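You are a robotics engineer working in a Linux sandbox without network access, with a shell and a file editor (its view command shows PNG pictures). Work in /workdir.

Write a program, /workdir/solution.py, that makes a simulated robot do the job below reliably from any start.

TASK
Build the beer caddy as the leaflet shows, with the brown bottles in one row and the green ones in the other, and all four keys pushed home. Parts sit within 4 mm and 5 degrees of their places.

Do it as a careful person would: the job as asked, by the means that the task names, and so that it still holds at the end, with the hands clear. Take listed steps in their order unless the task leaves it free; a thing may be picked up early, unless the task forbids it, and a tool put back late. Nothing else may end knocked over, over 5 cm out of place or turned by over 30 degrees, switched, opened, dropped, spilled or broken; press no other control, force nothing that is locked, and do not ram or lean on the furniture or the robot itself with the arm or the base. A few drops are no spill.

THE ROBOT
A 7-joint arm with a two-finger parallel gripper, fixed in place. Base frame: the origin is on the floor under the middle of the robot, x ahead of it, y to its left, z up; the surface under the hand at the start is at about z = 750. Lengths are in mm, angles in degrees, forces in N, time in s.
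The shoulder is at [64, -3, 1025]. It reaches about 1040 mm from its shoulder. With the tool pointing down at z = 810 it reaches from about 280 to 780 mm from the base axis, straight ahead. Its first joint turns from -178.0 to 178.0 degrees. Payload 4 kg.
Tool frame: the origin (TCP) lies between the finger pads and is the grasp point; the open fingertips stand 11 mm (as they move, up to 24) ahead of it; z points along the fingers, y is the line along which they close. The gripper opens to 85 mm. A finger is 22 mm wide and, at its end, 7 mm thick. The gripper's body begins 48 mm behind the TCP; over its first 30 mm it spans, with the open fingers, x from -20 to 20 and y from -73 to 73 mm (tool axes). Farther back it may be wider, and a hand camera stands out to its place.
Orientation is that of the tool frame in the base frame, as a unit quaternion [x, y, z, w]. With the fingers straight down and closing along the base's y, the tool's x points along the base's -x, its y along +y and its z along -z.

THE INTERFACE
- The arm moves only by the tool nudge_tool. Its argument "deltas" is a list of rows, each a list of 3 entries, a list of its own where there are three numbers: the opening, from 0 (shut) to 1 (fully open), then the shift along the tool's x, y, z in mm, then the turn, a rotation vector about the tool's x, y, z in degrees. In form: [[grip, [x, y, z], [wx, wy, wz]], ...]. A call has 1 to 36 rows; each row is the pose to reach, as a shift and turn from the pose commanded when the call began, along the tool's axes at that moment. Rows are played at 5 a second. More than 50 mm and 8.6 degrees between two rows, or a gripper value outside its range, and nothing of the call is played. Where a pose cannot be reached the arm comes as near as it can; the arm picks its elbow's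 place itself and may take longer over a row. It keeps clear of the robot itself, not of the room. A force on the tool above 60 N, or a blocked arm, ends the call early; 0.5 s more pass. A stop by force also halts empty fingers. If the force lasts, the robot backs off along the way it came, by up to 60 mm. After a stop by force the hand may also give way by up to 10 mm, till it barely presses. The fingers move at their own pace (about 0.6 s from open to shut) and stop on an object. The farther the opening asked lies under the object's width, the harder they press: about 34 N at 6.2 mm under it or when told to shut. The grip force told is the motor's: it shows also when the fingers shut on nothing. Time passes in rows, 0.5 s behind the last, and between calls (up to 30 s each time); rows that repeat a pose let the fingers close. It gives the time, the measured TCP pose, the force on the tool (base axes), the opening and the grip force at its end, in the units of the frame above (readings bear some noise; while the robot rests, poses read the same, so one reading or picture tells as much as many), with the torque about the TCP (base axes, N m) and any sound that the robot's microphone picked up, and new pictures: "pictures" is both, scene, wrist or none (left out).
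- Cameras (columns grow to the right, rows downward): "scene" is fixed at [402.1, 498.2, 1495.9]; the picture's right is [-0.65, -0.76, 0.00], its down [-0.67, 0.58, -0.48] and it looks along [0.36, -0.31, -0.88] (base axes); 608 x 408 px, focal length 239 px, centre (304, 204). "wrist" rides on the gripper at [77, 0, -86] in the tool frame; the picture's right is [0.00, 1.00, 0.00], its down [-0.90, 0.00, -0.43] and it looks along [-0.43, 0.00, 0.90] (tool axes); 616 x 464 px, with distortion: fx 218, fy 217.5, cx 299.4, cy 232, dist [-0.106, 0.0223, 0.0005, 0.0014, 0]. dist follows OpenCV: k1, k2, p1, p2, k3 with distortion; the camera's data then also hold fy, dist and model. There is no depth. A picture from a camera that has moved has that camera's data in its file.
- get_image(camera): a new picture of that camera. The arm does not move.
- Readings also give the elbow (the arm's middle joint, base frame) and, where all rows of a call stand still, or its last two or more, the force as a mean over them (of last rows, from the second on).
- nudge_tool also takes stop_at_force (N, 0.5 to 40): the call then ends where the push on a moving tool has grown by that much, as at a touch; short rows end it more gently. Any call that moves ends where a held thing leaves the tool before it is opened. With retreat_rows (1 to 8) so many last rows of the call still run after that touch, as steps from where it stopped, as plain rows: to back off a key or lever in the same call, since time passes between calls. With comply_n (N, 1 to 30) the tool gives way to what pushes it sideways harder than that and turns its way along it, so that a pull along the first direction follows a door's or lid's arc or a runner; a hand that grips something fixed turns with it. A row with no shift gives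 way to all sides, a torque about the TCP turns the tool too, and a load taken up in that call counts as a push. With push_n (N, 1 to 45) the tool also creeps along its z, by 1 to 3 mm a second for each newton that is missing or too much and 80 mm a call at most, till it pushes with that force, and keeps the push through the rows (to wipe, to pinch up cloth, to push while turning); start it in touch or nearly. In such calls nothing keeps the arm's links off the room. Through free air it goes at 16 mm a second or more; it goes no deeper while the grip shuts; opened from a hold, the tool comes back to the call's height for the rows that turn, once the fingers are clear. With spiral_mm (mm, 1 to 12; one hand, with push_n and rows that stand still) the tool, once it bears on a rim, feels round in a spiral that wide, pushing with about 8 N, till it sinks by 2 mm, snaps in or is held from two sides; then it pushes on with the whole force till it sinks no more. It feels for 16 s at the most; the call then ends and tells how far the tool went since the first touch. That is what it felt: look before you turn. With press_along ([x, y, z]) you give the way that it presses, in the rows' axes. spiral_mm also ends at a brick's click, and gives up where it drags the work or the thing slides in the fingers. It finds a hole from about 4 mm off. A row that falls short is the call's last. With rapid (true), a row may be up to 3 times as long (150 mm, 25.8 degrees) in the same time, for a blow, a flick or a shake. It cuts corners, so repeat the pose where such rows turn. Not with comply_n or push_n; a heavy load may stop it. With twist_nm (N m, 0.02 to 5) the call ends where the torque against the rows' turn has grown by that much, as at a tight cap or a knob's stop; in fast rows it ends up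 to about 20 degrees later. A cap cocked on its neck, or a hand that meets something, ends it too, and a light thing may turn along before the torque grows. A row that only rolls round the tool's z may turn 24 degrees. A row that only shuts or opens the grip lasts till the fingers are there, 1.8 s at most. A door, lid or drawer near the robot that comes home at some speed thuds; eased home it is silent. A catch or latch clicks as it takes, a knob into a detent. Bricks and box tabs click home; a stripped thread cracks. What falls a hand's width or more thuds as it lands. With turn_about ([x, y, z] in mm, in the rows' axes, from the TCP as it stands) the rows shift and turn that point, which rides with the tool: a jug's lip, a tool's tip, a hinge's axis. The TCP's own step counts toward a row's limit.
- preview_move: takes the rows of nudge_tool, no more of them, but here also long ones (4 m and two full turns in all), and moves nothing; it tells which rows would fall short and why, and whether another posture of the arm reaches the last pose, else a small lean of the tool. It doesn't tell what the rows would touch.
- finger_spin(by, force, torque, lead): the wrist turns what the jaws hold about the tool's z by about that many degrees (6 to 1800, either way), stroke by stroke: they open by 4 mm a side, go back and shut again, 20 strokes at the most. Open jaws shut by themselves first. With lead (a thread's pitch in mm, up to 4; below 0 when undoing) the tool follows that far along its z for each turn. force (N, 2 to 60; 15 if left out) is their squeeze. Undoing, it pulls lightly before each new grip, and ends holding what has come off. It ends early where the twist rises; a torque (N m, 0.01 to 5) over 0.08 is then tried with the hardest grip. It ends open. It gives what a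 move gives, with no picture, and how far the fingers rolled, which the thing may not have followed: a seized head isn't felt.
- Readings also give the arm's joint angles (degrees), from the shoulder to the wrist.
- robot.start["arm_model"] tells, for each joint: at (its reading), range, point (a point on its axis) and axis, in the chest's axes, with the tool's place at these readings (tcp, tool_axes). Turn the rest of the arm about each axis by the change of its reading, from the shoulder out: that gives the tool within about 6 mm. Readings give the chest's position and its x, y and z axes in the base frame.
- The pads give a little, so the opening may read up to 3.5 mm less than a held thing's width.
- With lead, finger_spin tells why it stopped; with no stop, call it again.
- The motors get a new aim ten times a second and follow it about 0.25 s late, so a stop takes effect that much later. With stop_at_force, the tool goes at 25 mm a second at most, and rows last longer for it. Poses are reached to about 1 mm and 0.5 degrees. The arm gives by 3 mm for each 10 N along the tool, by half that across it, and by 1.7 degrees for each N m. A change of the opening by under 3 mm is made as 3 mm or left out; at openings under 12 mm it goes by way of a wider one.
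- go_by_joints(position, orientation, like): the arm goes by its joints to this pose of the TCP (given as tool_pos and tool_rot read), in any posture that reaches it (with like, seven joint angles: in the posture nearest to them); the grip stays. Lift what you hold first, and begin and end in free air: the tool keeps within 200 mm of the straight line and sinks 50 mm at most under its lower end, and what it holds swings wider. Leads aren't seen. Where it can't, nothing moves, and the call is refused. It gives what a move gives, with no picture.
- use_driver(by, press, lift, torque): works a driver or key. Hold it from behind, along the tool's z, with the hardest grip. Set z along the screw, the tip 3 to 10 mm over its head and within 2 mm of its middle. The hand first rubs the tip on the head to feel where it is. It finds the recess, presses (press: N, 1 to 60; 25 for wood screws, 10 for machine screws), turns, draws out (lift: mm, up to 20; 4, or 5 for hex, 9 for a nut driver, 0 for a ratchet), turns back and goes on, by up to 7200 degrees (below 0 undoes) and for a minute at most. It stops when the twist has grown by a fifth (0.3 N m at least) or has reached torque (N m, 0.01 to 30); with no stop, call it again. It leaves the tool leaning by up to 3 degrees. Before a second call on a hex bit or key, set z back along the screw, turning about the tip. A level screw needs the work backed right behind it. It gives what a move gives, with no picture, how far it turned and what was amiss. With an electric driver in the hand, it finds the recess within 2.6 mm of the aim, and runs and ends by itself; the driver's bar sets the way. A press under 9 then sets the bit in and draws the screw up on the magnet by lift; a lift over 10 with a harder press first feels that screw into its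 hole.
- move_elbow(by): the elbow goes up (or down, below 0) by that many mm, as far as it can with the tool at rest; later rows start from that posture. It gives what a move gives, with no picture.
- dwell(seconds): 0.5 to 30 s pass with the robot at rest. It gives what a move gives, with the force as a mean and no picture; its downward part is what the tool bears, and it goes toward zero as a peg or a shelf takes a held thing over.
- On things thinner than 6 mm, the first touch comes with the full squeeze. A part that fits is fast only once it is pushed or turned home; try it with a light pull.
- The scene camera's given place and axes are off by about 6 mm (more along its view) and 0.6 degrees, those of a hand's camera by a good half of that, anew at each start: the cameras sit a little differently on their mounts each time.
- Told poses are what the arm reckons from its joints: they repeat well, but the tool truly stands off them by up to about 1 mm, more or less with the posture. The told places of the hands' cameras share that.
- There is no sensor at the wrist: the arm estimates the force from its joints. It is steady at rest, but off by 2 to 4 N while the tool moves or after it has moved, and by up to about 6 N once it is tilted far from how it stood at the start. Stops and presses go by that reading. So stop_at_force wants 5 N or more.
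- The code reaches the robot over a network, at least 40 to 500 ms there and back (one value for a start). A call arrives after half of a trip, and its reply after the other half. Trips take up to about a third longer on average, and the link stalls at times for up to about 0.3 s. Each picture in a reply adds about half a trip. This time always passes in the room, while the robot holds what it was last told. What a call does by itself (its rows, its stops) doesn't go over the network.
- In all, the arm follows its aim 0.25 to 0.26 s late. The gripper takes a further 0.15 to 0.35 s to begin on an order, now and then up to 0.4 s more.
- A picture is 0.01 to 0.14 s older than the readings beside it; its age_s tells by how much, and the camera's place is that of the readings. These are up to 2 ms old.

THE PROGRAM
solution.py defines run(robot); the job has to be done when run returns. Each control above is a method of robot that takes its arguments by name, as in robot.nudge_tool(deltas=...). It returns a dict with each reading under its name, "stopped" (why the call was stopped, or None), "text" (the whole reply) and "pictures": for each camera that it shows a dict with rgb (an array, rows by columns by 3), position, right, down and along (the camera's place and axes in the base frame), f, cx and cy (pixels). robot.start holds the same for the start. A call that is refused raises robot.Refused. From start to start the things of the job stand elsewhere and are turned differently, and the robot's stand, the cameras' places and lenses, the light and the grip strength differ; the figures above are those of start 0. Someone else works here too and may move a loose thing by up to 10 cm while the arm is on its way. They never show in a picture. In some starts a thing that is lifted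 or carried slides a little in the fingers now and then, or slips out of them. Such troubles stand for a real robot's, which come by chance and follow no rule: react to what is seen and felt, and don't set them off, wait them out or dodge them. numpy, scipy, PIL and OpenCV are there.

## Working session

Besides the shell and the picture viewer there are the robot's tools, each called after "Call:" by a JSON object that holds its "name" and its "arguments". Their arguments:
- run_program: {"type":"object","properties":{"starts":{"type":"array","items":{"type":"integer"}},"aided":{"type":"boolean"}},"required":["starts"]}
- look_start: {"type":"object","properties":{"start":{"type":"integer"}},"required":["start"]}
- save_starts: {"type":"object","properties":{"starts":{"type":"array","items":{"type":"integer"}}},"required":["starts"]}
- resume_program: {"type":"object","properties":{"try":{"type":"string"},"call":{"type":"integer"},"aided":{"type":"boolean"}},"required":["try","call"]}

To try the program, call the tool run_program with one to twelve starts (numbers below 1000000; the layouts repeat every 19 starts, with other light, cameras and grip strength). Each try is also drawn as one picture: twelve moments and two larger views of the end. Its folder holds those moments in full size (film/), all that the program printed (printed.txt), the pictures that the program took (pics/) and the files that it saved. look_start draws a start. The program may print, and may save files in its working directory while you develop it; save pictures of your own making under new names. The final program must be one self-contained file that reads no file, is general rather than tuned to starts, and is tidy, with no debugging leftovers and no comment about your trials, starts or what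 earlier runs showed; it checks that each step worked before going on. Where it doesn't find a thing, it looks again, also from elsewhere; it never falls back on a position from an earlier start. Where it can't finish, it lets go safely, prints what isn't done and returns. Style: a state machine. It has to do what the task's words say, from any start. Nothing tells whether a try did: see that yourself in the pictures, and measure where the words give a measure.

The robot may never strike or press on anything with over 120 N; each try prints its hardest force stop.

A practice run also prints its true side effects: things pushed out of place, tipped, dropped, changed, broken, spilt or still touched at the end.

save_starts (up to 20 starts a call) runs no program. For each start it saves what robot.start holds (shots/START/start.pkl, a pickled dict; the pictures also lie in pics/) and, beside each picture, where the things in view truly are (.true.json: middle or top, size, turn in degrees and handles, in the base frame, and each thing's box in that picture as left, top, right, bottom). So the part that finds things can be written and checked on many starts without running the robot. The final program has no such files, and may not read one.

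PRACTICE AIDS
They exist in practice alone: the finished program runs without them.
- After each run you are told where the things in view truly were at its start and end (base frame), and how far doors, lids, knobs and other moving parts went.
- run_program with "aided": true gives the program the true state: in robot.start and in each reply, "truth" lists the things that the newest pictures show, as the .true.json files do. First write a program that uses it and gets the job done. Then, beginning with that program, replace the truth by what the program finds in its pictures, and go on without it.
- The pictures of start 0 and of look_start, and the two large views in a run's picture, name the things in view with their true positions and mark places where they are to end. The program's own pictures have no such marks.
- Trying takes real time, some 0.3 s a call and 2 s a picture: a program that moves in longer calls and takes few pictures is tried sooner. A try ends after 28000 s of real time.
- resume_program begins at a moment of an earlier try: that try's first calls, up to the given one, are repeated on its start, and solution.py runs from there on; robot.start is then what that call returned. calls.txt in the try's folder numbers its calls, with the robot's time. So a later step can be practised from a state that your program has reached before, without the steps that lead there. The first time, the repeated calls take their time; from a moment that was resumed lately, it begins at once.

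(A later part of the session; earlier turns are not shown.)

```bash
cd /workdir && cat src/a_geom.py src/b_parts.py src/c_view.py
```

```text
import copy
import functools
import itertools

import cv2
import numpy as np
from scipy import ndimage
from scipy.sparse import csgraph
from scipy.spatial import ConvexHull
from scipy.spatial.transform import Rotation

TABLE = 750.0
BOARD = 8.0
UP = np.array([0.0, 0.0, 1.0])


# ---------------------------------------------------------------- poses (4 x 4, mm, degrees)

def shift(x=0.0, y=0.0, z=0.0):
    T = np.eye(4)
    T[:3, 3] = x, y, z
    return T


def turn(x=0.0, y=0.0, z=0.0):
    T = np.eye(4)
    T[:3, :3] = cv2.Rodrigues(np.radians([x, y, z]))[0]
    return T


def inv(T):
    out = np.eye(4)
    out[:3, :3] = T[:3, :3].T
    out[:3, 3] = -T[:3, :3].T @ T[:3, 3]
    return out


def carry(T, points):
    return np.asarray(points, float) @ T[:3, :3].T + T[:3, 3]


def screw(v):
    return shift(*v[:3]) @ turn(*v[3:])


def unscrew(T):
    return np.r_[T[:3, 3], Rotation.from_matrix(T[:3, :3]).as_rotvec(degrees=True)]


def flat(x, y, z, yaw):
    return shift(x, y, z) @ turn(z=yaw)


def yaw_of(T):
    return np.degrees(np.arctan2(T[1, 0], T[0, 0]))


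def levelled(T):
    """The pose, standing on the table."""
    return flat(T[0, 3], T[1, 3], TABLE, yaw_of(T))


def tilt_of(T):
    return np.degrees(np.arccos(np.clip(T[2, 2], -1, 1)))


def bearing(v):
    return np.degrees(np.arctan2(v[1], v[0]))


def wrap(angle, period=360.0):
    return (angle + period / 2) % period - period / 2


def norm(v):
    return np.linalg.norm(v, axis=-1)


def ramp(x, zero, one):
    return np.clip((x - zero) / (one - zero), 0, 1)


def raised(T, dz):
    return shift(z=dz) @ T


def hand_pose(point, heading, pitch=0.0):
    """Fingers down, the camera behind them as seen along the heading; pitch swings them forward."""
    return shift(*point) @ turn(z=heading) @ turn(y=180.0 - pitch)


# ---------------------------------------------------------------- shapes

def box(xs, ys, zs):
    return np.array(list(itertools.product(xs, ys, zs)), float)


def plate(outline, thickness):
    """A convex outline in x and z, with its thickness along y."""
    return np.array([(x, y, z) for x, z in outline for y in (-thickness / 2, thickness / 2)], float)


def mirrored(solids, axis):
    flip = np.ones(3)
    flip[axis] = -1
    return list(solids) + [s * flip for s in solids]


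def circle(radius, z, count=12):
    angles = np.linspace(0, 2 * np.pi, count, endpoint=False)
    return np.c_[radius * np.cos(angles), radius * np.sin(angles), np.full(count, float(z))]


def hull_of(corners):
    """Face planes and edges of a convex solid."""
    equations = ConvexHull(corners).equations
    planes = equations[np.unique(np.round(equations, 4) + 0.0, axis=0, return_index=True)[1]]
    touching = np.abs(corners @ planes[:, :3].T + planes[:, 3]) < 1e-3
    edges = [(corners[i], corners[j]) for i, j in itertools.combinations(range(len(corners)), 2)
             if np.sum(touching[i] & touching[j]) >= 2 and norm(corners[i] - corners[j]) > 1e-3]
    return planes, edges


def skin(solid, spacing):
    """Points all over a convex solid's surface."""
    planes, edges = hull_of(solid)
    points = [np.linspace(a, b, int(norm(b - a) / spacing) + 2) for a, b in edges]
    for plane in planes:
        face = solid[np.abs(solid @ plane[:3] + plane[3]) < 1e-3]
        middle = face.mean(0)
        axes = np.linalg.svd(face - middle)[2][:2]
        steps = np.arange(-12, 13) * 2.0 * spacing
        grid = middle + box(steps, steps, [0])[:, :2] @ axes
        points.append(grid[(grid @ planes[:, :3].T + planes[:, 3]).max(1) < 1e-3])
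    return np.unique(np.round(np.vstack(points), 1), axis=0)


class Shape:
    """A union of convex solids."""

    def __init__(self, solids, spacing=3.0):
        self.solids, self.spacing = solids, spacing
        self.hulls = [hull_of(s) for s in solids]
        most = max(len(p) for p, _ in self.hulls)
        self.planes = np.array([p[np.arange(most) % len(p)] for p, _ in self.hulls])
        self.bounds = np.array([(s.min(0), s.max(0)) for s in solids])
        self.corners = np.vstack(solids)
        self.low, self.high = self.corners.min(0), self.corners.max(0)
        self.centre = (self.low + self.high) / 2
        self.radius = norm(self.high - self.low) / 2

    def surface(self):
        return np.vstack([skin(s, 3 * self.spacing) for s in self.solids])

    def creases(self):
        """Points along the edges that show, and the edges' directions there."""
        points, ways = [], []
        for a, b in (edge for _, edges in self.hulls for edge in edges):
            length = norm(b - a)
            if length < 3.5:
                continue
            count = int((length - 2.5) / self.spacing) + 1
            way = (b - a) / length
            on_edge = (a + b) / 2 + (np.arange(count) - (count - 1) / 2)[:, None] * self.spacing * way
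            u = np.cross(way, [0.3, 0.5, 0.81])
            u /= norm(u)
            ring = circle(0.2, 0, 24) @ np.array([u, np.cross(way, u), way])
            inside = self.heights((on_edge[:, None] + ring).reshape(-1, 3)).max(2).min(1) < 1e-6
            filled = inside.reshape(count, -1).mean(1)
            real = (np.abs(filled - 0.5) > 0.09) & (filled < 0.95)
            points.append(on_edge[real])
            ways.append(np.tile(way, (real.sum(), 1)))
        return np.vstack(points), np.vstack(ways)

    def edges(self, eye):
        return self.creases

    def heights(self, points):
        flat_planes = self.planes.reshape(-1, 4)
        return (points @ flat_planes[:, :3].T + flat_planes[:, 3]).reshape(len(points), *self.planes.shape[:2])

    def distance(self, points):
        """Distance from the shape, on the safe side; below 0 inside."""
        beyond = np.maximum(self.bounds[:, 0] - points[:, None], points[:, None] - self.bounds[:, 1])
        by_bounds, by_faces = norm(np.maximum(beyond, 0)), self.heights(points).max(2)
        return np.where(by_faces > 0, np.maximum(by_bounds, by_faces), by_faces).min(1)

    def hides(self, eye, points, grow=-0.05):
        """Whether the shape lies between the eye and each point."""
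        at_eye = self.heights(eye[None]) - grow
        slope = self.heights(points) - grow - at_eye
        slope[np.abs(slope) < 1e-9] = 1e-9
        crossing = -at_eye / slope
        enter = np.where(slope < 0, crossing, 0.0).max(2)
        leave = np.where(slope > 0, crossing, 1.0).min(2)
        return (np.maximum(enter, 0.0) < np.minimum(leave, 1.0)).any(1)


class Round(Shape):
    """A stack of cut cones (r0, z0, r1, z1) round the z axis, with some rims (r, z) that show as edges."""

    def __init__(self, cones, rims):
        super().__init__([np.vstack([circle(r0, z0), circle(r1, z1)]) for r0, z0, r1, z1 in cones], 4.0)
        self.cones, self.rims = np.array(cones, float), np.vstack([circle(r, z, 36) for r, z in rims])

    def edges(self, eye):
        points, ways = [self.rims], [np.cross(UP, self.rims) / norm(self.rims[:, :2])[:, None]]
        for r0, z0, r1, z1 in self.cones:
            slope = (r1 - r0) / (z1 - z0)
            facing = (r0 + slope * (eye[2] - z0)) / max(norm(eye[:2]), 1e-6)
            if abs(facing) < 0.98 and z1 - z0 > 8:
                heights = np.arange(z0 + 3, z1 - 2, self.spacing)[:, None]
                for angle in np.arctan2(eye[1], eye[0]) + np.arccos(facing) * np.array([1, -1]):
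                    out = np.array([np.cos(angle), np.sin(angle), 0])
                    points.append((r0 + slope * (heights - z0)) * out + heights * UP)
                    ways.append(np.tile((UP + slope * out) / np.hypot(1, slope), (len(heights), 1)))
        return np.vstack(points), np.vstack(ways)

    def distance(self, points):
        r, z = norm(points[:, :2])[:, None], points[:, 2:]
        r0, z0, r1, z1 = self.cones.T
        slope = (r1 - r0) / (z1 - z0)
        return np.maximum((r - r0 - slope * (z - z0)) / np.hypot(1, slope), np.maximum(z0 - z, z - z1)).min(1)


# ---------------------------------------------------------------- the parts
# Each part stands on its origin, with x along its length and z up.

def frame(xs, ys, zs, hole_xs, hole_ys):
    """A flat box with an upright hole."""
    return [box((xs[0], hole_xs[0]), ys, zs), box((hole_xs[1], xs[1]), ys, zs),
            box(hole_xs, (ys[0], hole_ys[0]), zs), box(hole_xs, (hole_ys[1], ys[1]), zs)]


def tapered(x0, x1, ys, zs, bevel):
    return np.vstack([box([x0], ys, zs), box([x1], (ys[0] + bevel, ys[1] - bevel), (zs[0] + bevel, zs[1] - bevel))])


FLOOR = Shape(
    mirrored([box((-96, 96), (3.5, 62), (14, 26)), box((-96, 96), (44, 60), (0, 14))], 1)
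    + [box((-96, 96), (-3.5, 3.5), (14, 21))]
    + mirrored(frame((96, 133), (-30, 30), (14, 26), (108, 123), (-5.5, 5.5))
               + [tapered(133, 136, (-30, 30), (14, 26), 2)], 0))

END = Shape(
    [box((-30.5, 30.5), (-6, 6), (0, 13.5)), box((-30.5, 30.5), (-6, 6), (26.5, 75))]
    + mirrored([box((30.5, 86), (-6, 6), (0, 75)),
                plate([(72.5, 75), (86, 75), (86, 115), (74.5, 115), (72.5, 113)], 12),
                plate([(0, 75), (62.5, 75), (62.5, 113), (60.5, 115), (0, 115)], 12),
                plate([(11.5, 115), (56, 115), (27, 260), (19, 268), (11.5, 268)], 12)], 0)
    + [box((-11.5, 11.5), (-6, 6), (115, 237.6)), box((-11.5, 11.5), (-6, 6), (254.6, 268))])
SIDE = Shape([box((-122, 122), (-4.5, 4.5), (40, 80)), box((-95.5, 95.5), (-4.5, 4.5), (0, 40))]
             + mirrored([box((108.5, 122), (-4.5, 4.5), (0, 40))], 0))
LONG = Shape([np.vstack([box((-95, 95), (-3, 3), (3, 35)), box((-93, 93), (-1.5, 1.5), [0])]),
              plate([(-28.5, 35), (28.5, 35), (28.5, 63), (26.5, 65), (-26.5, 65), (-28.5, 63)], 6)]
             + mirrored([plate([(35.5, 35), (95, 35), (95, 65), (37.5, 65), (35.5, 63)], 6)], 0))
SHORT = Shape([box((-62, 62), (-3, 3), (30, 60))]
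              + mirrored([plate([(3.5, 30), (62, 30), (62, 2), (60, 0), (5.5, 0), (3.5, 2)], 6)], 0))
HANDLE = Shape([box((-108, 108), (-11, 11), (0, 16))]
               + mirrored([box((108, 123), (5.5, 11), (0, 16)), box((108, 123), (-11, -5.5), (0, 16)),
                           box((123, 133), (-11, 11), (0, 16)), tapered(133, 136, (-11, 11), (0, 16), 2)], 0))
KEY = Shape([np.vstack([box((-7, 7), (-5, 5), (2.5, 22)), box((-5, 5), (-3, 3), [0])]),
             box((-7, 7), (-11, 11), (22, 44))], 2.0)
BOTTLE = Round([(27.6, 0, 27.6, 105), (27.6, 105, 13, 150), (13, 150, 13, 186), (14, 186, 14, 191)],
               [(27.6, 0), (14, 191)])

RACK_PITCH = 44.0
RACK = Shape([box((-158, 158), (-196, 66), (-BOARD, 0))]
             + [box((x - reach, x + reach), (RACK_PITCH * row + side * (half + 0.5), RACK_PITCH * row + side * (half + 8.5)),
                    (0, 22))
                for x, row, half, reach in ((-80, 1, 3, 45), (80, 1, 3, 45), (0, 0, 3, 65), (0, -1, 4.5, 65),
                                            (0, -2, 4.5, 65), (0, -3, 6, 65), (0, -4, 6, 65)) for side in (1, -1)])
SOCKETS = np.array([(x, -54.0, 0.0) for x in (-120, -40, 40, 120)])
SOCKET_TOP = 24.0
TRAY = Shape([box((-158, 158), (-80, 190), (-BOARD, 0))]
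             + [box((x - 11.5, x + 11.5), (y - 14, y + 14), (0, SOCKET_TOP)) for x, y, _ in SOCKETS]
             + mirrored([box((65, 75), (-19, 19), (0, 12))] + mirrored([box((65, 75), (11.5, 19), (12, 26))], 1), 0))
LEAFLET_SLOPE = 0.65
LEAFLET = Shape([box((-213, 213), (-3, 200), (0, 6)),
                 np.vstack([box((-213, 213), (-3, 170), [0]), box((-213, 213), (158, 170), [252])])])
PEDESTAL = Shape([box((-150, 150), (-110, 110), (0, 1100))])


# ---------------------------------------------------------------- the hand (tool frame)

def fingertip(opening):
    """How far the fingertips stand ahead of the TCP."""
    return -32.8 + np.sqrt(57.5 ** 2 - (opening / 2 - 5.5) ** 2)


def link(a, b, radius, half_width):
    """A bar between two points in y and z."""
    ends = np.vstack([circle(radius, 0, 6)[:, :2] + end for end in (a, b)])
    return np.array([(x, y, z) for x in (-half_width, half_width) for y, z in ends[ConvexHull(ends).vertices]])


WRIST = Shape([box((-20, 20), (-22, 22), (-78, -49)), np.vstack([box((-20, 20), (-38, 38), (-78, -64)), circle(38, -104, 8)]),
               np.vstack([circle(39, -104, 8), circle(39, -230, 8)]),
               np.vstack([circle(41, -230, 8), circle(60, -290, 8), circle(60, -365, 8)]),
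               box((-53, -30), (-16, 16), (-118, -84)), box((35, 80), (-45, 45), (-170, -135)),
               box((35, 98), (-13, 13), (-135, -105)), box((65, 98), (-13, 13), (-105, -83))], 4.0)


@functools.lru_cache(maxsize=None)
def fingers(opening):
    half, tip = opening / 2, fingertip(opening)
    swing = np.radians(33.2) - np.arcsin((half - 5.5) / 57.5)
    knuckle = 30.6 + 31.7 * np.cos(swing), -83.5 + 31.7 * np.sin(swing)
    inner, outer = (half + 7.5, tip - 44.5), (half + 25.5, tip - 51)
    return Shape(mirrored([box((-11, 11), (half, half + 7.5), (tip - 38, tip)),
                           np.vstack([box((-8, 8), (half + 7, half + 12), [tip - 6]),
                                      box((-8, 8), (half + 7, half + 14), [tip - 38])]),
                           link(inner, outer, 7, 13), link((13.2, -77.5), inner, 6, 18.5),
                           link(knuckle, outer, 7, 13.5), link((30.6, -83.5), knuckle, 7, 13.5)], 1), 2.0)


@functools.lru_cache(maxsize=None)
def hand_points(opening):
    return np.vstack([fingers(opening).surface, WRIST.surface])


# ---------------------------------------------------------------- pictures

class Camera:
    """What all pictures of a camera share: its place on the hand, the correction of its told pose, its white balance."""

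    def __init__(self):
        self.place, self.mount, self.gains = np.eye(4), np.eye(4), np.ones(3, np.float32)


class View:
    """One picture with its place, and with the hand's pose and opening at that time."""

    def __init__(self, picture, camera, tool, opening):
        self.rgb = np.asarray(picture["rgb"])[..., :3].astype(np.float32)
        u, _, vt = np.linalg.svd(np.array([picture["right"], picture["down"], picture["along"]], float).T)
        self.told = shift(*picture["position"])
        self.told[:3, :3] = u @ vt
        self.camera, self.tool, self.opening = camera, tool, int(round(opening))
        self.focal = np.array([picture["f"], picture.get("fy", picture["f"])], float)
        self.middle = np.array([picture["cx"], picture["cy"]], float)
        self.lens = np.array(picture.get("dist", np.zeros(5)), float)

    @property
    def pose(self):
        return self.told @ self.camera.mount

    @property
    def eye(self):
        return self.pose[:3, 3]

    def pixels(self, points, pose=None):
        local = carry(inv(self.pose if pose is None else pose), points)
        depth = np.maximum(local[..., 2], 1e-3)
        x, y = local[..., 0] / depth, local[..., 1] / depth
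        r2 = np.minimum(x * x + y * y, 9.0)
        k1, k2, p1, p2, k3 = self.lens
        radial = 1 + r2 * (k1 + r2 * (k2 + r2 * k3))
        bent = np.stack([x * radial + 2 * p1 * x * y + p2 * (r2 + 2 * x * x),
                         y * radial + p1 * (r2 + 2 * y * y) + 2 * p2 * x * y], -1)
        return np.clip(bent * self.focal + self.middle, -1e4, 1e4)

    def rays(self, pixels):
        matrix = np.array([[self.focal[0], 0, self.middle[0]], [0, self.focal[1], self.middle[1]], [0, 0, 1]])
        ideal = cv2.undistortPointsIter(np.asarray(pixels, float).reshape(-1, 1, 2), matrix, self.lens, None, None,
                                        (cv2.TERM_CRITERIA_COUNT, 20, 0))[:, 0]
        rays = np.c_[ideal, np.ones(len(ideal))] @ self.pose[:3, :3].T
        return rays / norm(rays)[:, None]

    def on_level(self, pixels, z):
        rays = self.rays(pixels)
        return self.eye + rays * ((z - self.eye[2]) / np.minimum(rays[:, 2], -1e-3))[:, None]

    def frames(self, pixels, border=3):
        height, width = self.rgb.shape[:2]
        return ((pixels >= border) & (pixels <= (width - 1 - border, height - 1 - border))).all(-1)

    def around(self, solids):
        """A mask that is 0 on some convex solids, and 1 elsewhere."""
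        mask = np.ones(self.rgb.shape[:2], np.uint8)
        for solid in solids:
            points = np.linspace(solid[:, None], solid, 7).reshape(-1, 3)
            points = points[(points - self.eye) @ self.pose[:3, 2] > 0.2 * norm(points - self.eye)]
            if len(points):
                cv2.fillConvexPoly(mask, cv2.convexHull(np.round(self.pixels(points)).astype(np.int32)), 0)
        return cv2.erode(mask, np.ones((4, 4)), borderValue=0).astype(np.float32)

    def unmasked(self):
        return self.around([carry(self.tool, solid) for solid in fingers(self.opening).solids + WRIST.solids[:2]])

    def ignoring(self, bodies):
        """This view with the bodies masked, as the hand is."""
        view = copy.copy(self)
        view.colours = self.colours
        view.unmasked = self.unmasked * self.around([carry(T, solid) for shape, T in bodies for solid in shape.solids])
        return view

    def colours(self):
        """For each material, how much each pixel looks like it."""
        red, green, blue = np.log(cv2.GaussianBlur(self.rgb, (3, 3), 0.5) * self.camera.gains + 6).transpose(2, 0, 1)
        warm, cool, light = red - green, blue - green, red - np.log(120.0)
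        plain = ramp(warm, -0.16, -0.07) * ramp(warm, 0.47, 0.35)
        found = {
            "table": ramp(warm, -0.06, -0.14) * ramp(cool, -0.48, -0.38),
            "paint": ramp(warm, -0.1, -0.25) * ramp(cool, -0.48, -0.38),
            "wood": plain * ramp(light, -0.1, 0.25) * ramp(cool, -0.15, -0.32) * ramp(cool, -1.05, -0.85),
            "bright": plain * ramp(light, -0.05, 0.3) * ramp(cool, -1.05, -0.85),
            "white": ramp(np.abs(warm), 0.16, 0.09) * ramp(cool, -0.26, -0.16) * ramp(light, -0.5, -0.15),
            "board": ramp(warm, 0.0, 0.07) * ramp(warm, 0.32, 0.22) * ramp(light, 0.3, 0.0) * ramp(cool, -0.42, -0.32),
            "walnut": ramp(warm, 0.14, 0.24) * ramp(warm, 0.55, 0.42) * ramp(light, 0.45, 0.2) * ramp(cool, -0.55, -0.42),
            "orange": ramp(warm + 0.5 * cool, 0.08, 0.22)
            * np.maximum(ramp(light + 0.6 * warm, 0.3, 0.65), ramp(warm, 0.45, 0.65)),
            "gold": ramp(cool, -0.65, -0.9) * ramp(warm, -0.02, 0.08) * ramp(warm, 0.55, 0.43),
            "brown": ramp(warm, 0.0, 0.4) * ramp(light + 0.6 * warm, 0.65, 0.3),
            "green": ramp(warm, -0.12, -0.28) * ramp(cool, -0.3, -0.48)}
        found["amber"] = np.maximum(found["brown"], found["gold"])
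        found["pale ale"] = np.maximum(found["green"], 0.4 * found["white"])
        found["shank"] = np.maximum.reduce([found["bright"] * ramp(cool, -0.05, -0.2), 0.5 * found["orange"],
                                            0.8 * ramp(warm + cool, -0.15, -0.28) * plain])
        return {name: image.astype(np.float32) for name, image in found.items()}

    def sees(self, points, things=()):
        """Which points are in the picture, and neither behind the hand nor behind one of the things."""
        pixels = self.pixels(points)
        seen = self.frames(pixels) & (sample(self.unmasked, pixels) > 0.9)
        for shape, T in things:
            back = inv(T)
            which = np.flatnonzero(seen)
            eye, local = carry(back, self.eye), carry(back, points[which])
            ray = local - eye
            nearest = np.clip(ray @ (shape.centre - eye) / np.sum(ray * ray, 1), 0, 1)
            near = norm(eye + ray * nearest[:, None] - shape.centre) < shape.radius + 3
            if near.any():
                seen[which[near][shape.hides(eye, local[near])]] = False
        return seen


def sample(image, pixels):
    """The image at an array of pixels."""
    count = pixels.size // 2
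    table = np.zeros((-(-count // 256) * 256 + 256, 2), np.float32)
    table[:count] = pixels.reshape(-1, 2)
    values = cv2.remap(image, table.reshape(-1, 256, 2), None, cv2.INTER_LINEAR, borderMode=cv2.BORDER_REPLICATE)
    return values.reshape(len(table), -1)[:count].reshape(pixels.shape[:-1] + image.shape[2:])


def balance(views):
    """Sets the camera's white balance by the table's green."""
    spots = box(np.arange(280, 900, 15), np.arange(-600, 600, 15), [TABLE])
    seen = np.vstack([sample(view.rgb, view.pixels(spots[view.sees(spots)])) for view in views]) + 6
    tints = np.log(seen / seen[:, 1:2])
    green = (tints[:, 0] < -0.08) & (tints[:, 2] > -0.5) & (tints[:, 2] < 0.15)
    if green.mean() > 0.1:
        views[0].camera.gains = np.exp((-0.24, 0, -0.18) - np.median(tints[green], 0)).astype(np.float32)


def evidence(views, colour, points, doubt=0.05):
    """How much the points look like a material, as a mean over the views that show them."""
    total, weight = 0.0, doubt
    for view in views:
        pixels, ray = view.pixels(points), view.eye - points
        steep = np.maximum(ray[..., 2] ** 2 / np.sum(ray * ray, -1), 0.3)
        shown = sample(view.unmasked, pixels) * steep
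        total, weight = total + shown * sample(view.colours[colour], pixels), weight + shown
    return total / weight


def find_edges(view, points, ways, reach):
    """For model edge points: the nearby picture edge, the direction across it, and its contrast."""
    at = view.pixels(points)
    along = view.pixels(points + 0.5 * ways) - at
    along /= np.maximum(norm(along), 1e-9)[:, None]
    across = along[:, ::-1] * (1, -1)
    steps = np.arange(-reach - 2.0, reach + 2.01, 0.5)
    line = at[:, None] + steps[None, :, None] * across[:, None]
    profile = sum(sample(view.rgb, line + k * along[:, None]) for k in (-1.0, 0.0, 1.0)) / 3
    slope = norm(ndimage.gaussian_filter1d(profile, 1.3, axis=1, order=1, mode="nearest")) * 2
    inner = slope[:, 1:-1]
    peaks = (inner >= slope[:, :-2]) & (inner > slope[:, 2:]) & (np.abs(steps[1:-1]) <= reach)
    merit = np.sqrt(inner) * peaks * np.exp(-(steps[1:-1] / reach) ** 2)
    best = merit.argmax(1) + 1
    rows = np.arange(len(at))
    before, top, after = slope[rows, best - 1], slope[rows, best], slope[rows, best + 1]
    offset = steps[best] + 0.25 * np.clip((after - before) / np.maximum(2 * top - before - after, 1e-6), -1, 1)
    return at + offset[:, None] * across, across, top * (merit.max(1) > 0)


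class Fit:
    """The outcome of fitting: values, how many edge points of the leading things the pictures bear out (as a share
    and as a count), that share for the other things (support), and a merit by which fits of the same things compare."""

    def __init__(self, values, borne_out, leading, ways):
        self.values, self.borne_out, self.ways = values, borne_out, ways
        self.count = int(np.sum(borne_out & leading))
        self.share = self.count / max(leading.sum(), 1)
        self.support = (np.sum(borne_out & ~leading) + 20) / (np.sum(~leading) + 30)
        self.merit = np.sum((borne_out - 0.4) * (1 + leading))


def fit_edges(views, layout, leeway, reaches=(6, 4, 3, 2, 2), others=(), mount=None, start=None, group=1):
    """Finds the values for which the things of layout(values, view) lie best on the pictures' edges.

    leeway is how far each value is expected to be from 0; mount(values) may give the camera's correction. The
    first `group` things are those whose agreement is counted.
    """
    leeway = np.asarray(leeway, float)
    values = np.zeros(len(leeway)) if start is None else np.array(start, float)
    borne_out, leading, directions = np.zeros(0, bool), np.zeros(0, bool), np.zeros((0, 3))
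    for reach in reaches:
        if mount:
            views[0].camera.mount = mount(values)
        matches, turned = [], []
        for view in views:
            things = layout(values, view)
            for index, (shape, T) in enumerate(things):
                points, ways = shape.edges(carry(inv(T), view.eye))
                seen = view.sees(carry(T, points), list(things) + list(others))
                if seen.any():
                    found = find_edges(view, carry(T, points[seen]), ways[seen] @ T[:3, :3].T, reach)
                    matches.append((view, index, points[seen], *found))
                    turned.append(ways[seen] @ T[:3, :3].T)
        if not matches:
            break

        def misses(trial):
            placed = {view: layout(trial, view) for view in views}
            correction = mount(trial) if mount else None
            return np.concatenate([
                np.sum((view.pixels(carry(placed[view][index][1], points),
                                    None if correction is None else view.told @ correction) - target) * across, 1)
                for view, index, points, target, across, _ in matches])

        contrast = np.concatenate([m[-1] for m in matches])
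        trust = np.clip((contrast - 3.0) / 15.0, 0, 1)
        base = misses(values)
        slopes = np.array([(misses(values + 0.01 * e) - base) / 0.01 for e in np.eye(len(values))]).T
        step = np.zeros(len(values))
        for scale in np.geomspace(reach / 1.5, max(0.4, reach / 5), 5):
            weight = trust / (1 + ((base + slopes @ step) / scale) ** 2) ** 2
            normal = (slopes.T * weight) @ slopes + np.diag(1 / leeway ** 2)
            step = -np.linalg.solve(normal, slopes.T @ (weight * base) + values / leeway ** 2)
        values = values + step
        borne_out = (np.abs(base + slopes @ step) < 0.8) & (contrast > 5.0)
        leading = np.concatenate([np.full(len(m[2]), m[1] < group) for m in matches])
        directions = np.vstack(turned)
    if mount:
        views[0].camera.mount = mount(values)
    return Fit(values, borne_out, leading, directions)
```

```bash
cd /workdir && cat src/d_kinds.py src/f_arm.py
```

```text
# ---------------------------------------------------------------- kinds of parts, and the world

class Kind:
    """A sort of part: its shape, points (colour, points) by which it is known, and the turns that leave it the same."""

    def __init__(self, name, shape, marks, spins=(0, 180)):
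        self.name, self.shape, self.marks = name, shape, marks
        self.symmetries = [turn(z=spin) for spin in spins]
        self.grasps = []


def bottle_kind(name, glass, cap):
    body = np.vstack([circle(r, z, 6) for r, z in ((23, 8), (23, 55), (23, 100), (14, 130), (9, 160), (9, 178))])
    return Kind(name, BOTTLE, [(glass, body), (cap, circle(10, 190, 8))], range(0, 360, 15))


floor_kind = Kind("floor", FLOOR, [("wood", np.vstack([box((-90, -30, 30, 90), (-56, -20, 20, 56), [25]),
                                                       box((-130, 130), (-24, 24), [25])]))])
end_kind = Kind("end", END, [("bright", np.vstack([box((-78, -45, 45, 78), [0], (40, 68)), box((-45, 45), [0], [130]),
                                                   box((-28, 0, 28), [0], (170, 215)), box((-18, 18), [0], [258])]))])
side_kind = Kind("side", SIDE, [("paint", box((-116, -88, 88, 116), [0], (46, 60, 76)))])
long_kind = Kind("long divider", LONG, [("bright", box((-90, -65, -45, -20, 20, 45, 65, 90), [0], (40, 61)))])
short_kind = Kind("short divider", SHORT, [("bright", box((-57, -35, -12, 12, 35, 57), [0], (36, 56)))])
handle_kind = Kind("handle", HANDLE, [("walnut", box((-130, -95, -55, -20, 20, 55, 95, 130), (-7, 7), [13]))])
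key_kind = Kind("key", KEY, [("orange", box((-4, 4), (-7, 7), (26, 40)))])
brown_kind = bottle_kind("brown bottle", "amber", "gold")
green_kind = bottle_kind("green bottle", "pale ale", "white")
BOTTLES = (brown_kind, green_kind)

RACK_SLOTS = ([(short_kind, shift(x, RACK_PITCH)) for x in (-80, 80)]
              + [(kind, shift(y=-RACK_PITCH * row))
                 for row, kind in enumerate((long_kind, side_kind, side_kind, end_kind, end_kind))])
HANDLE_REST = shift(z=12)


class Grasp:
    """The tool's pose in a part's frame, given by the middle of the fingertips. A rough one serves for stopovers only."""

    def __init__(self, tip, heading, pitch, width, cost, gap=8.0, rough=False):
        self.hold = hand_pose(tip, heading, pitch) @ shift(z=-fingertip(width))
        self.width, self.cost, self.rough = width, cost, rough
        self.opening = int(min(width + 2 * gap, 85))


def edge_grasps(z, width, xs, gap=8.0):
    """Grasps of a panel's top edge. From the first of the places along it, the camera sees the panel's corners best."""
    return [Grasp((x, 0, z), 0, pitch, width, abs(x - xs[0]) / 20 + abs(pitch) / 12, gap) for x in xs for pitch in PITCHES]


def key_grasps():
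    """Grasps across either side of the head: in its middle, keeping off the planes of one face and of the shoulder,
    and rough ones for a key that lies in a tight spot."""
    grasps = []

    def add(out, z, lean, cost, gap=6.0, rough=False):
        tip = carry(turn(z=heading), (out, 0, z))
        grasps.append(Grasp(tip, heading + 180, lean, width, cost, gap, rough))
        grasps.append(Grasp(tip, heading, -lean, width, cost + 0.2, gap, rough))

    for heading, width, half in ((0, 22, 7), (90, 14, 11)):
        for lean in (0, 15, 25, 32, 40, 50, 60, 70, 80, 90):
            sin, cos = np.sin(np.radians(lean)), np.cos(np.radians(lean))
            add(2.5 - half + 11 * cos, 24.5 + 11 * sin, lean, 0.6)
            if lean < 45:
                add(-7 * sin, 33 - 7 * cos, lean, 0.0)
        for lean, z, gap in itertools.product((70, 90, 105, 120), (26, 33, 40), (6, 3.5)):
            for above in (2.5, 9.5 if half == 7 else 12.5):
                out = above - half + 11 * abs(np.cos(np.radians(lean)))
                add(out, z, lean, 2 + abs(z - 33) / 10 + (6 - gap) / 2 + above / 8, gap, True)
    return grasps


PITCHES = (0, 12, -12, 24, -24, 36, -36)
floor_kind.grasps = [Grasp((x + 12 * np.sin(np.radians(pitch)), 0, 10), 0, pitch, 60, abs(pitch) / 15)
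                     for x in (-117, 117) for pitch in PITCHES]
end_kind.grasps = [Grasp((x + 19 * np.sin(np.radians(pitch)), 0, z - 19 * np.cos(np.radians(pitch))), 0, pitch, 12,
                         abs(pitch) / 15 + cost) for x, z, cost in ((0, 249, 0), (-13, 255, 1), (13, 255, 1)) for pitch in PITCHES]
side_kind.grasps = edge_grasps(52, 9, (62, 0))
long_kind.grasps = edge_grasps(41, 6, (0, 15, -15))
short_kind.grasps = edge_grasps(38, 6, (-19, 19), 5.0)
handle_kind.grasps = [Grasp((-113 - 11 * np.cos(np.radians(pitch)) + abs(pitch) / 10, 0, -1), 0, pitch, 22,
                            abs(pitch - 25) / 12) for pitch in (0, 12, 20, 28, 36, 45)]
key_kind.grasps = key_grasps()
brown_kind.grasps = green_kind.grasps = (
    [Grasp((14 * np.sin(np.radians(pitch)), 0, 176 - 14 * np.cos(np.radians(pitch))), 0, pitch, 28, abs(pitch) / 15, 12)
     for pitch in PITCHES]
    + [Grasp((-12 * np.sin(np.radians(lean)), 0, 78 - 12 * np.cos(np.radians(lean))), 0, -lean, 55, 3, 12)
       for lean in (60, 75, 90, 105, 120)])


class Thing:
    """A part and where it is; once built in, `seat` is its pose on the caddy's floor."""

    def __init__(self, kind, pose):
        self.kind, self.shape, self.pose, self.seat = kind, kind.shape, pose, None

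    @property
    def middle(self):
        return carry(self.pose, self.shape.centre)


def swayed(seat, sway):
    """A seat on the caddy's floor, when the handle and its keys stand `sway` off the middle."""
    return shift(x=sway) @ seat if seat[2, 3] > 200 else seat


class World:
    def __init__(self):
        self.rack = self.tray = self.leaflet = self.floor = self.site = self.chart = self.table = None
        self.things, self.sway = [], 0.0

    def fixtures(self):
        found = [(RACK, self.rack), (TRAY, self.tray), (LEAFLET, self.leaflet), (PEDESTAL, np.eye(4))]
        return [(shape, T) for shape, T in found if T is not None]

    def bodies(self, without=()):
        return self.fixtures() + [(t.shape, t.pose) for t in self.things if t not in without]

    def loose(self, kind=None):
        return [t for t in self.things if t.seat is None and kind in (None, t.kind)]

    def built(self, kind=None):
        return [t for t in self.things if t.seat is not None and kind in (None, t.kind)]

    def set_caddy(self, pose, sway=None):
        self.sway = self.sway if sway is None else sway
        for thing in self.built():
            thing.pose = pose @ swayed(thing.seat, self.sway)

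    def ground(self, point):
        """The height of the table or board under a point."""
        for shape, T in ((RACK, self.rack), (TRAY, self.tray)):
            if T is not None:
                local = carry(inv(T), point)[:2]
                if np.all((local > shape.low[:2]) & (local < shape.high[:2])):
                    return TABLE + BOARD
        return TABLE


# ---------------------------------------------------------------- the arm

SHOULDER = np.array([60.0, 0.0, 1025.0])
UPPER_ARM, FOREARM, HAND_LENGTH = 420.8, 314.3, 309.5
ROLL_LIMIT = 168.0
FULL_OPENING = 85.0


def posture(T):
    """For the elbow-up arm at a tool pose: room to its limits (about degrees), the last joint's angle, the elbow."""
    wrist = T[:3, 3] - HAND_LENGTH * T[:3, 2] - SHOULDER
    span = norm(wrist)
    if not 242 < span < 722 or norm(wrist[:2]) < 150:
        return -1.0, 0.0, SHOULDER
    bend = np.arccos((span ** 2 - UPPER_ARM ** 2 - FOREARM ** 2) / (2 * UPPER_ARM * FOREARM))
    lean = np.arccos(wrist[2] / span) - np.arcsin(FOREARM * np.sin(bend) / span)
    swing = turn(z=bearing(wrist))
    R = (swing @ turn(y=np.degrees(lean + bend)))[:3, :3].T @ T[:3, :3] * (-1, -1, 1)
    twist, nod, roll = np.degrees([-np.arctan2(R[1, 2], R[0, 2]), np.arccos(np.clip(R[2, 2], -1, 1)),
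                                   -np.arctan2(R[2, 1], -R[2, 0])])
    room = min((span - 242) / 2, (722 - span) / 2, 140 - abs(twist), nod - 10, 114 - nod)
    return room, roll, SHOULDER + carry(swing, UPPER_ARM * np.array([np.sin(lean), 0, np.cos(lean)]))


def reach_room(poses, roll=None):
    """The least room to the arm's limits along some poses. Given the last joint's angle now, the first pose is the
    present one, and the way is only asked not to lead farther beyond a limit than that is."""
    least, allowance = 99.0, None
    for T in poses:
        room, angle, _ = posture(T)
        start = roll is not None and allowance is None
        roll = angle if roll is None else roll + wrap(angle - roll)
        rooms = np.array([room, ROLL_LIMIT - abs(roll)])
        if allowance is None:
            allowance = np.maximum(0.0, 6.0 - rooms) * start
        least = min(least, np.min(rooms + allowance))
        if least < 0:
            break
    return least


def blend(A, B, fractions, winding=0):
    """Poses between A and B. The turn about the upright takes `winding` extra rounds."""
    change = Rotation.from_matrix(B[:3, :3] @ A[:3, :3].T).as_quat()
    roll = wrap(2 * np.degrees(np.arctan2(change[2], change[3]))) + 360 * winding
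    rest = unscrew(inv(turn(z=roll) @ A) @ B)[3:]
    poses = []
    for f in fractions:
        T = turn(z=roll * f) @ A @ turn(*rest * f)
        T[:3, 3] = A[:3, 3] + f * (B[:3, 3] - A[:3, 3])
        poses.append(T)
    return poses


def leg(A, B, step=40.0, winding=0, degrees=8.0):
    """Evenly spaced poses from A (left out) to B, no farther apart than a row may be."""
    probe = blend(A, B, (0.0, 0.01), winding)
    angle = 100 * norm(unscrew(inv(probe[0]) @ probe[1])[3:])
    count = max(1, int(np.ceil(max(norm(B[:3, 3] - A[:3, 3]) / step, angle / degrees) - 1e-6)))
    return blend(A, B, np.arange(1, count + 1) / count, winding)


def chain(poses, step):
    return poses[:1] + [T for A, B in zip(poses, poses[1:]) for T in leg(A, B, step)]


class Arm:
    """Moves the tool to poses in the base frame, and keeps the newest readings.

    Rows count from the commanded pose, which the robot doesn't tell; `aim` is a running estimate of it.
    """

    def __init__(self, robot):
        self.robot, self.camera = robot, Camera()
        self.opening = FULL_OPENING
        self.read(robot.start)
        self.forget_aim()
        self.camera.place = inv(self.pose) @ self.view().told

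    def read(self, reply):
        self.reply = reply
        self.pose = shift(*reply["tool_pos"])
        self.pose[:3, :3] = Rotation.from_quat(reply["tool_rot"]).as_matrix()
        self.force = np.array(reply["ft_force"], float)
        self.width = float(reply["gripper_width"])
        self.roll = float(reply["joint angles"][-1])

    def forget_aim(self):
        self.aim, self.doubt = self.pose.copy(), np.array([3.0, 0.4]) ** 2

    def learn_aim(self):
        """Draws the estimate toward the measured pose; for a tool that touches nothing."""
        gain = self.doubt / (self.doubt + np.array([0.4, 0.08]) ** 2)
        self.aim = self.aim @ screw(np.repeat(gain, 3) * unscrew(inv(self.aim) @ self.pose))
        self.doubt = (1 - gain) * self.doubt + np.array([0.15, 0.02]) ** 2

    def play(self, poses, opening=None, free=False, **options):
        """Plays the poses as rows. Returns False if the arm was stopped or fell short."""
        if opening is not None:
            self.opening = float(np.clip(opening, 0, FULL_OPENING))
        for first in range(0, len(poses), 36):
            batch = poses[first:first + 36]
            rows = [unscrew(inv(self.aim) @ T) for T in batch]
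            self.read(self.robot.nudge_tool(
                deltas=[[self.opening / FULL_OPENING, row[:3].tolist(), row[3:].tolist()] for row in rows],
                pictures="none", **options))
            self.fell_short = "out of reach" in self.reply["text"]
            if self.reply["stopped"] or self.fell_short:
                self.forget_aim()
                return False
            self.doubt[0] += self.doubt[1] * np.radians(norm(rows[-1][:3])) ** 2
            self.aim = batch[-1].copy()
        if free:
            self.learn_aim()
        return True

    def move(self, *goals, step=40.0, **options):
        return self.play(chain([self.aim, *goals], step)[1:] + [goals[-1]], **options)

    def lift_elbow(self):
        """The elbow sinks sideways as the hand rolls; this brings it back up."""
        sag = posture(self.pose)[2][2] - self.reply["elbow"][2]
        if sag > 35:
            self.read(self.robot.move_elbow(by=float(sag)))
            self.doubt += np.array([0.7, 0.1]) ** 2
            self.learn_aim()

    def give(self, force):
        """How far the arm gives way to a force."""
        along = self.pose[:3, 2]
        return 0.15 * (force + along * (along @ force))

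    def grip(self, opening):
        self.play([self.aim], opening)
        self.doubt[0] += 1.0

    def view(self):
        return View(self.robot.get_image(camera="wrist")["pictures"]["wrist"], self.camera, self.pose.copy(), self.width)
```

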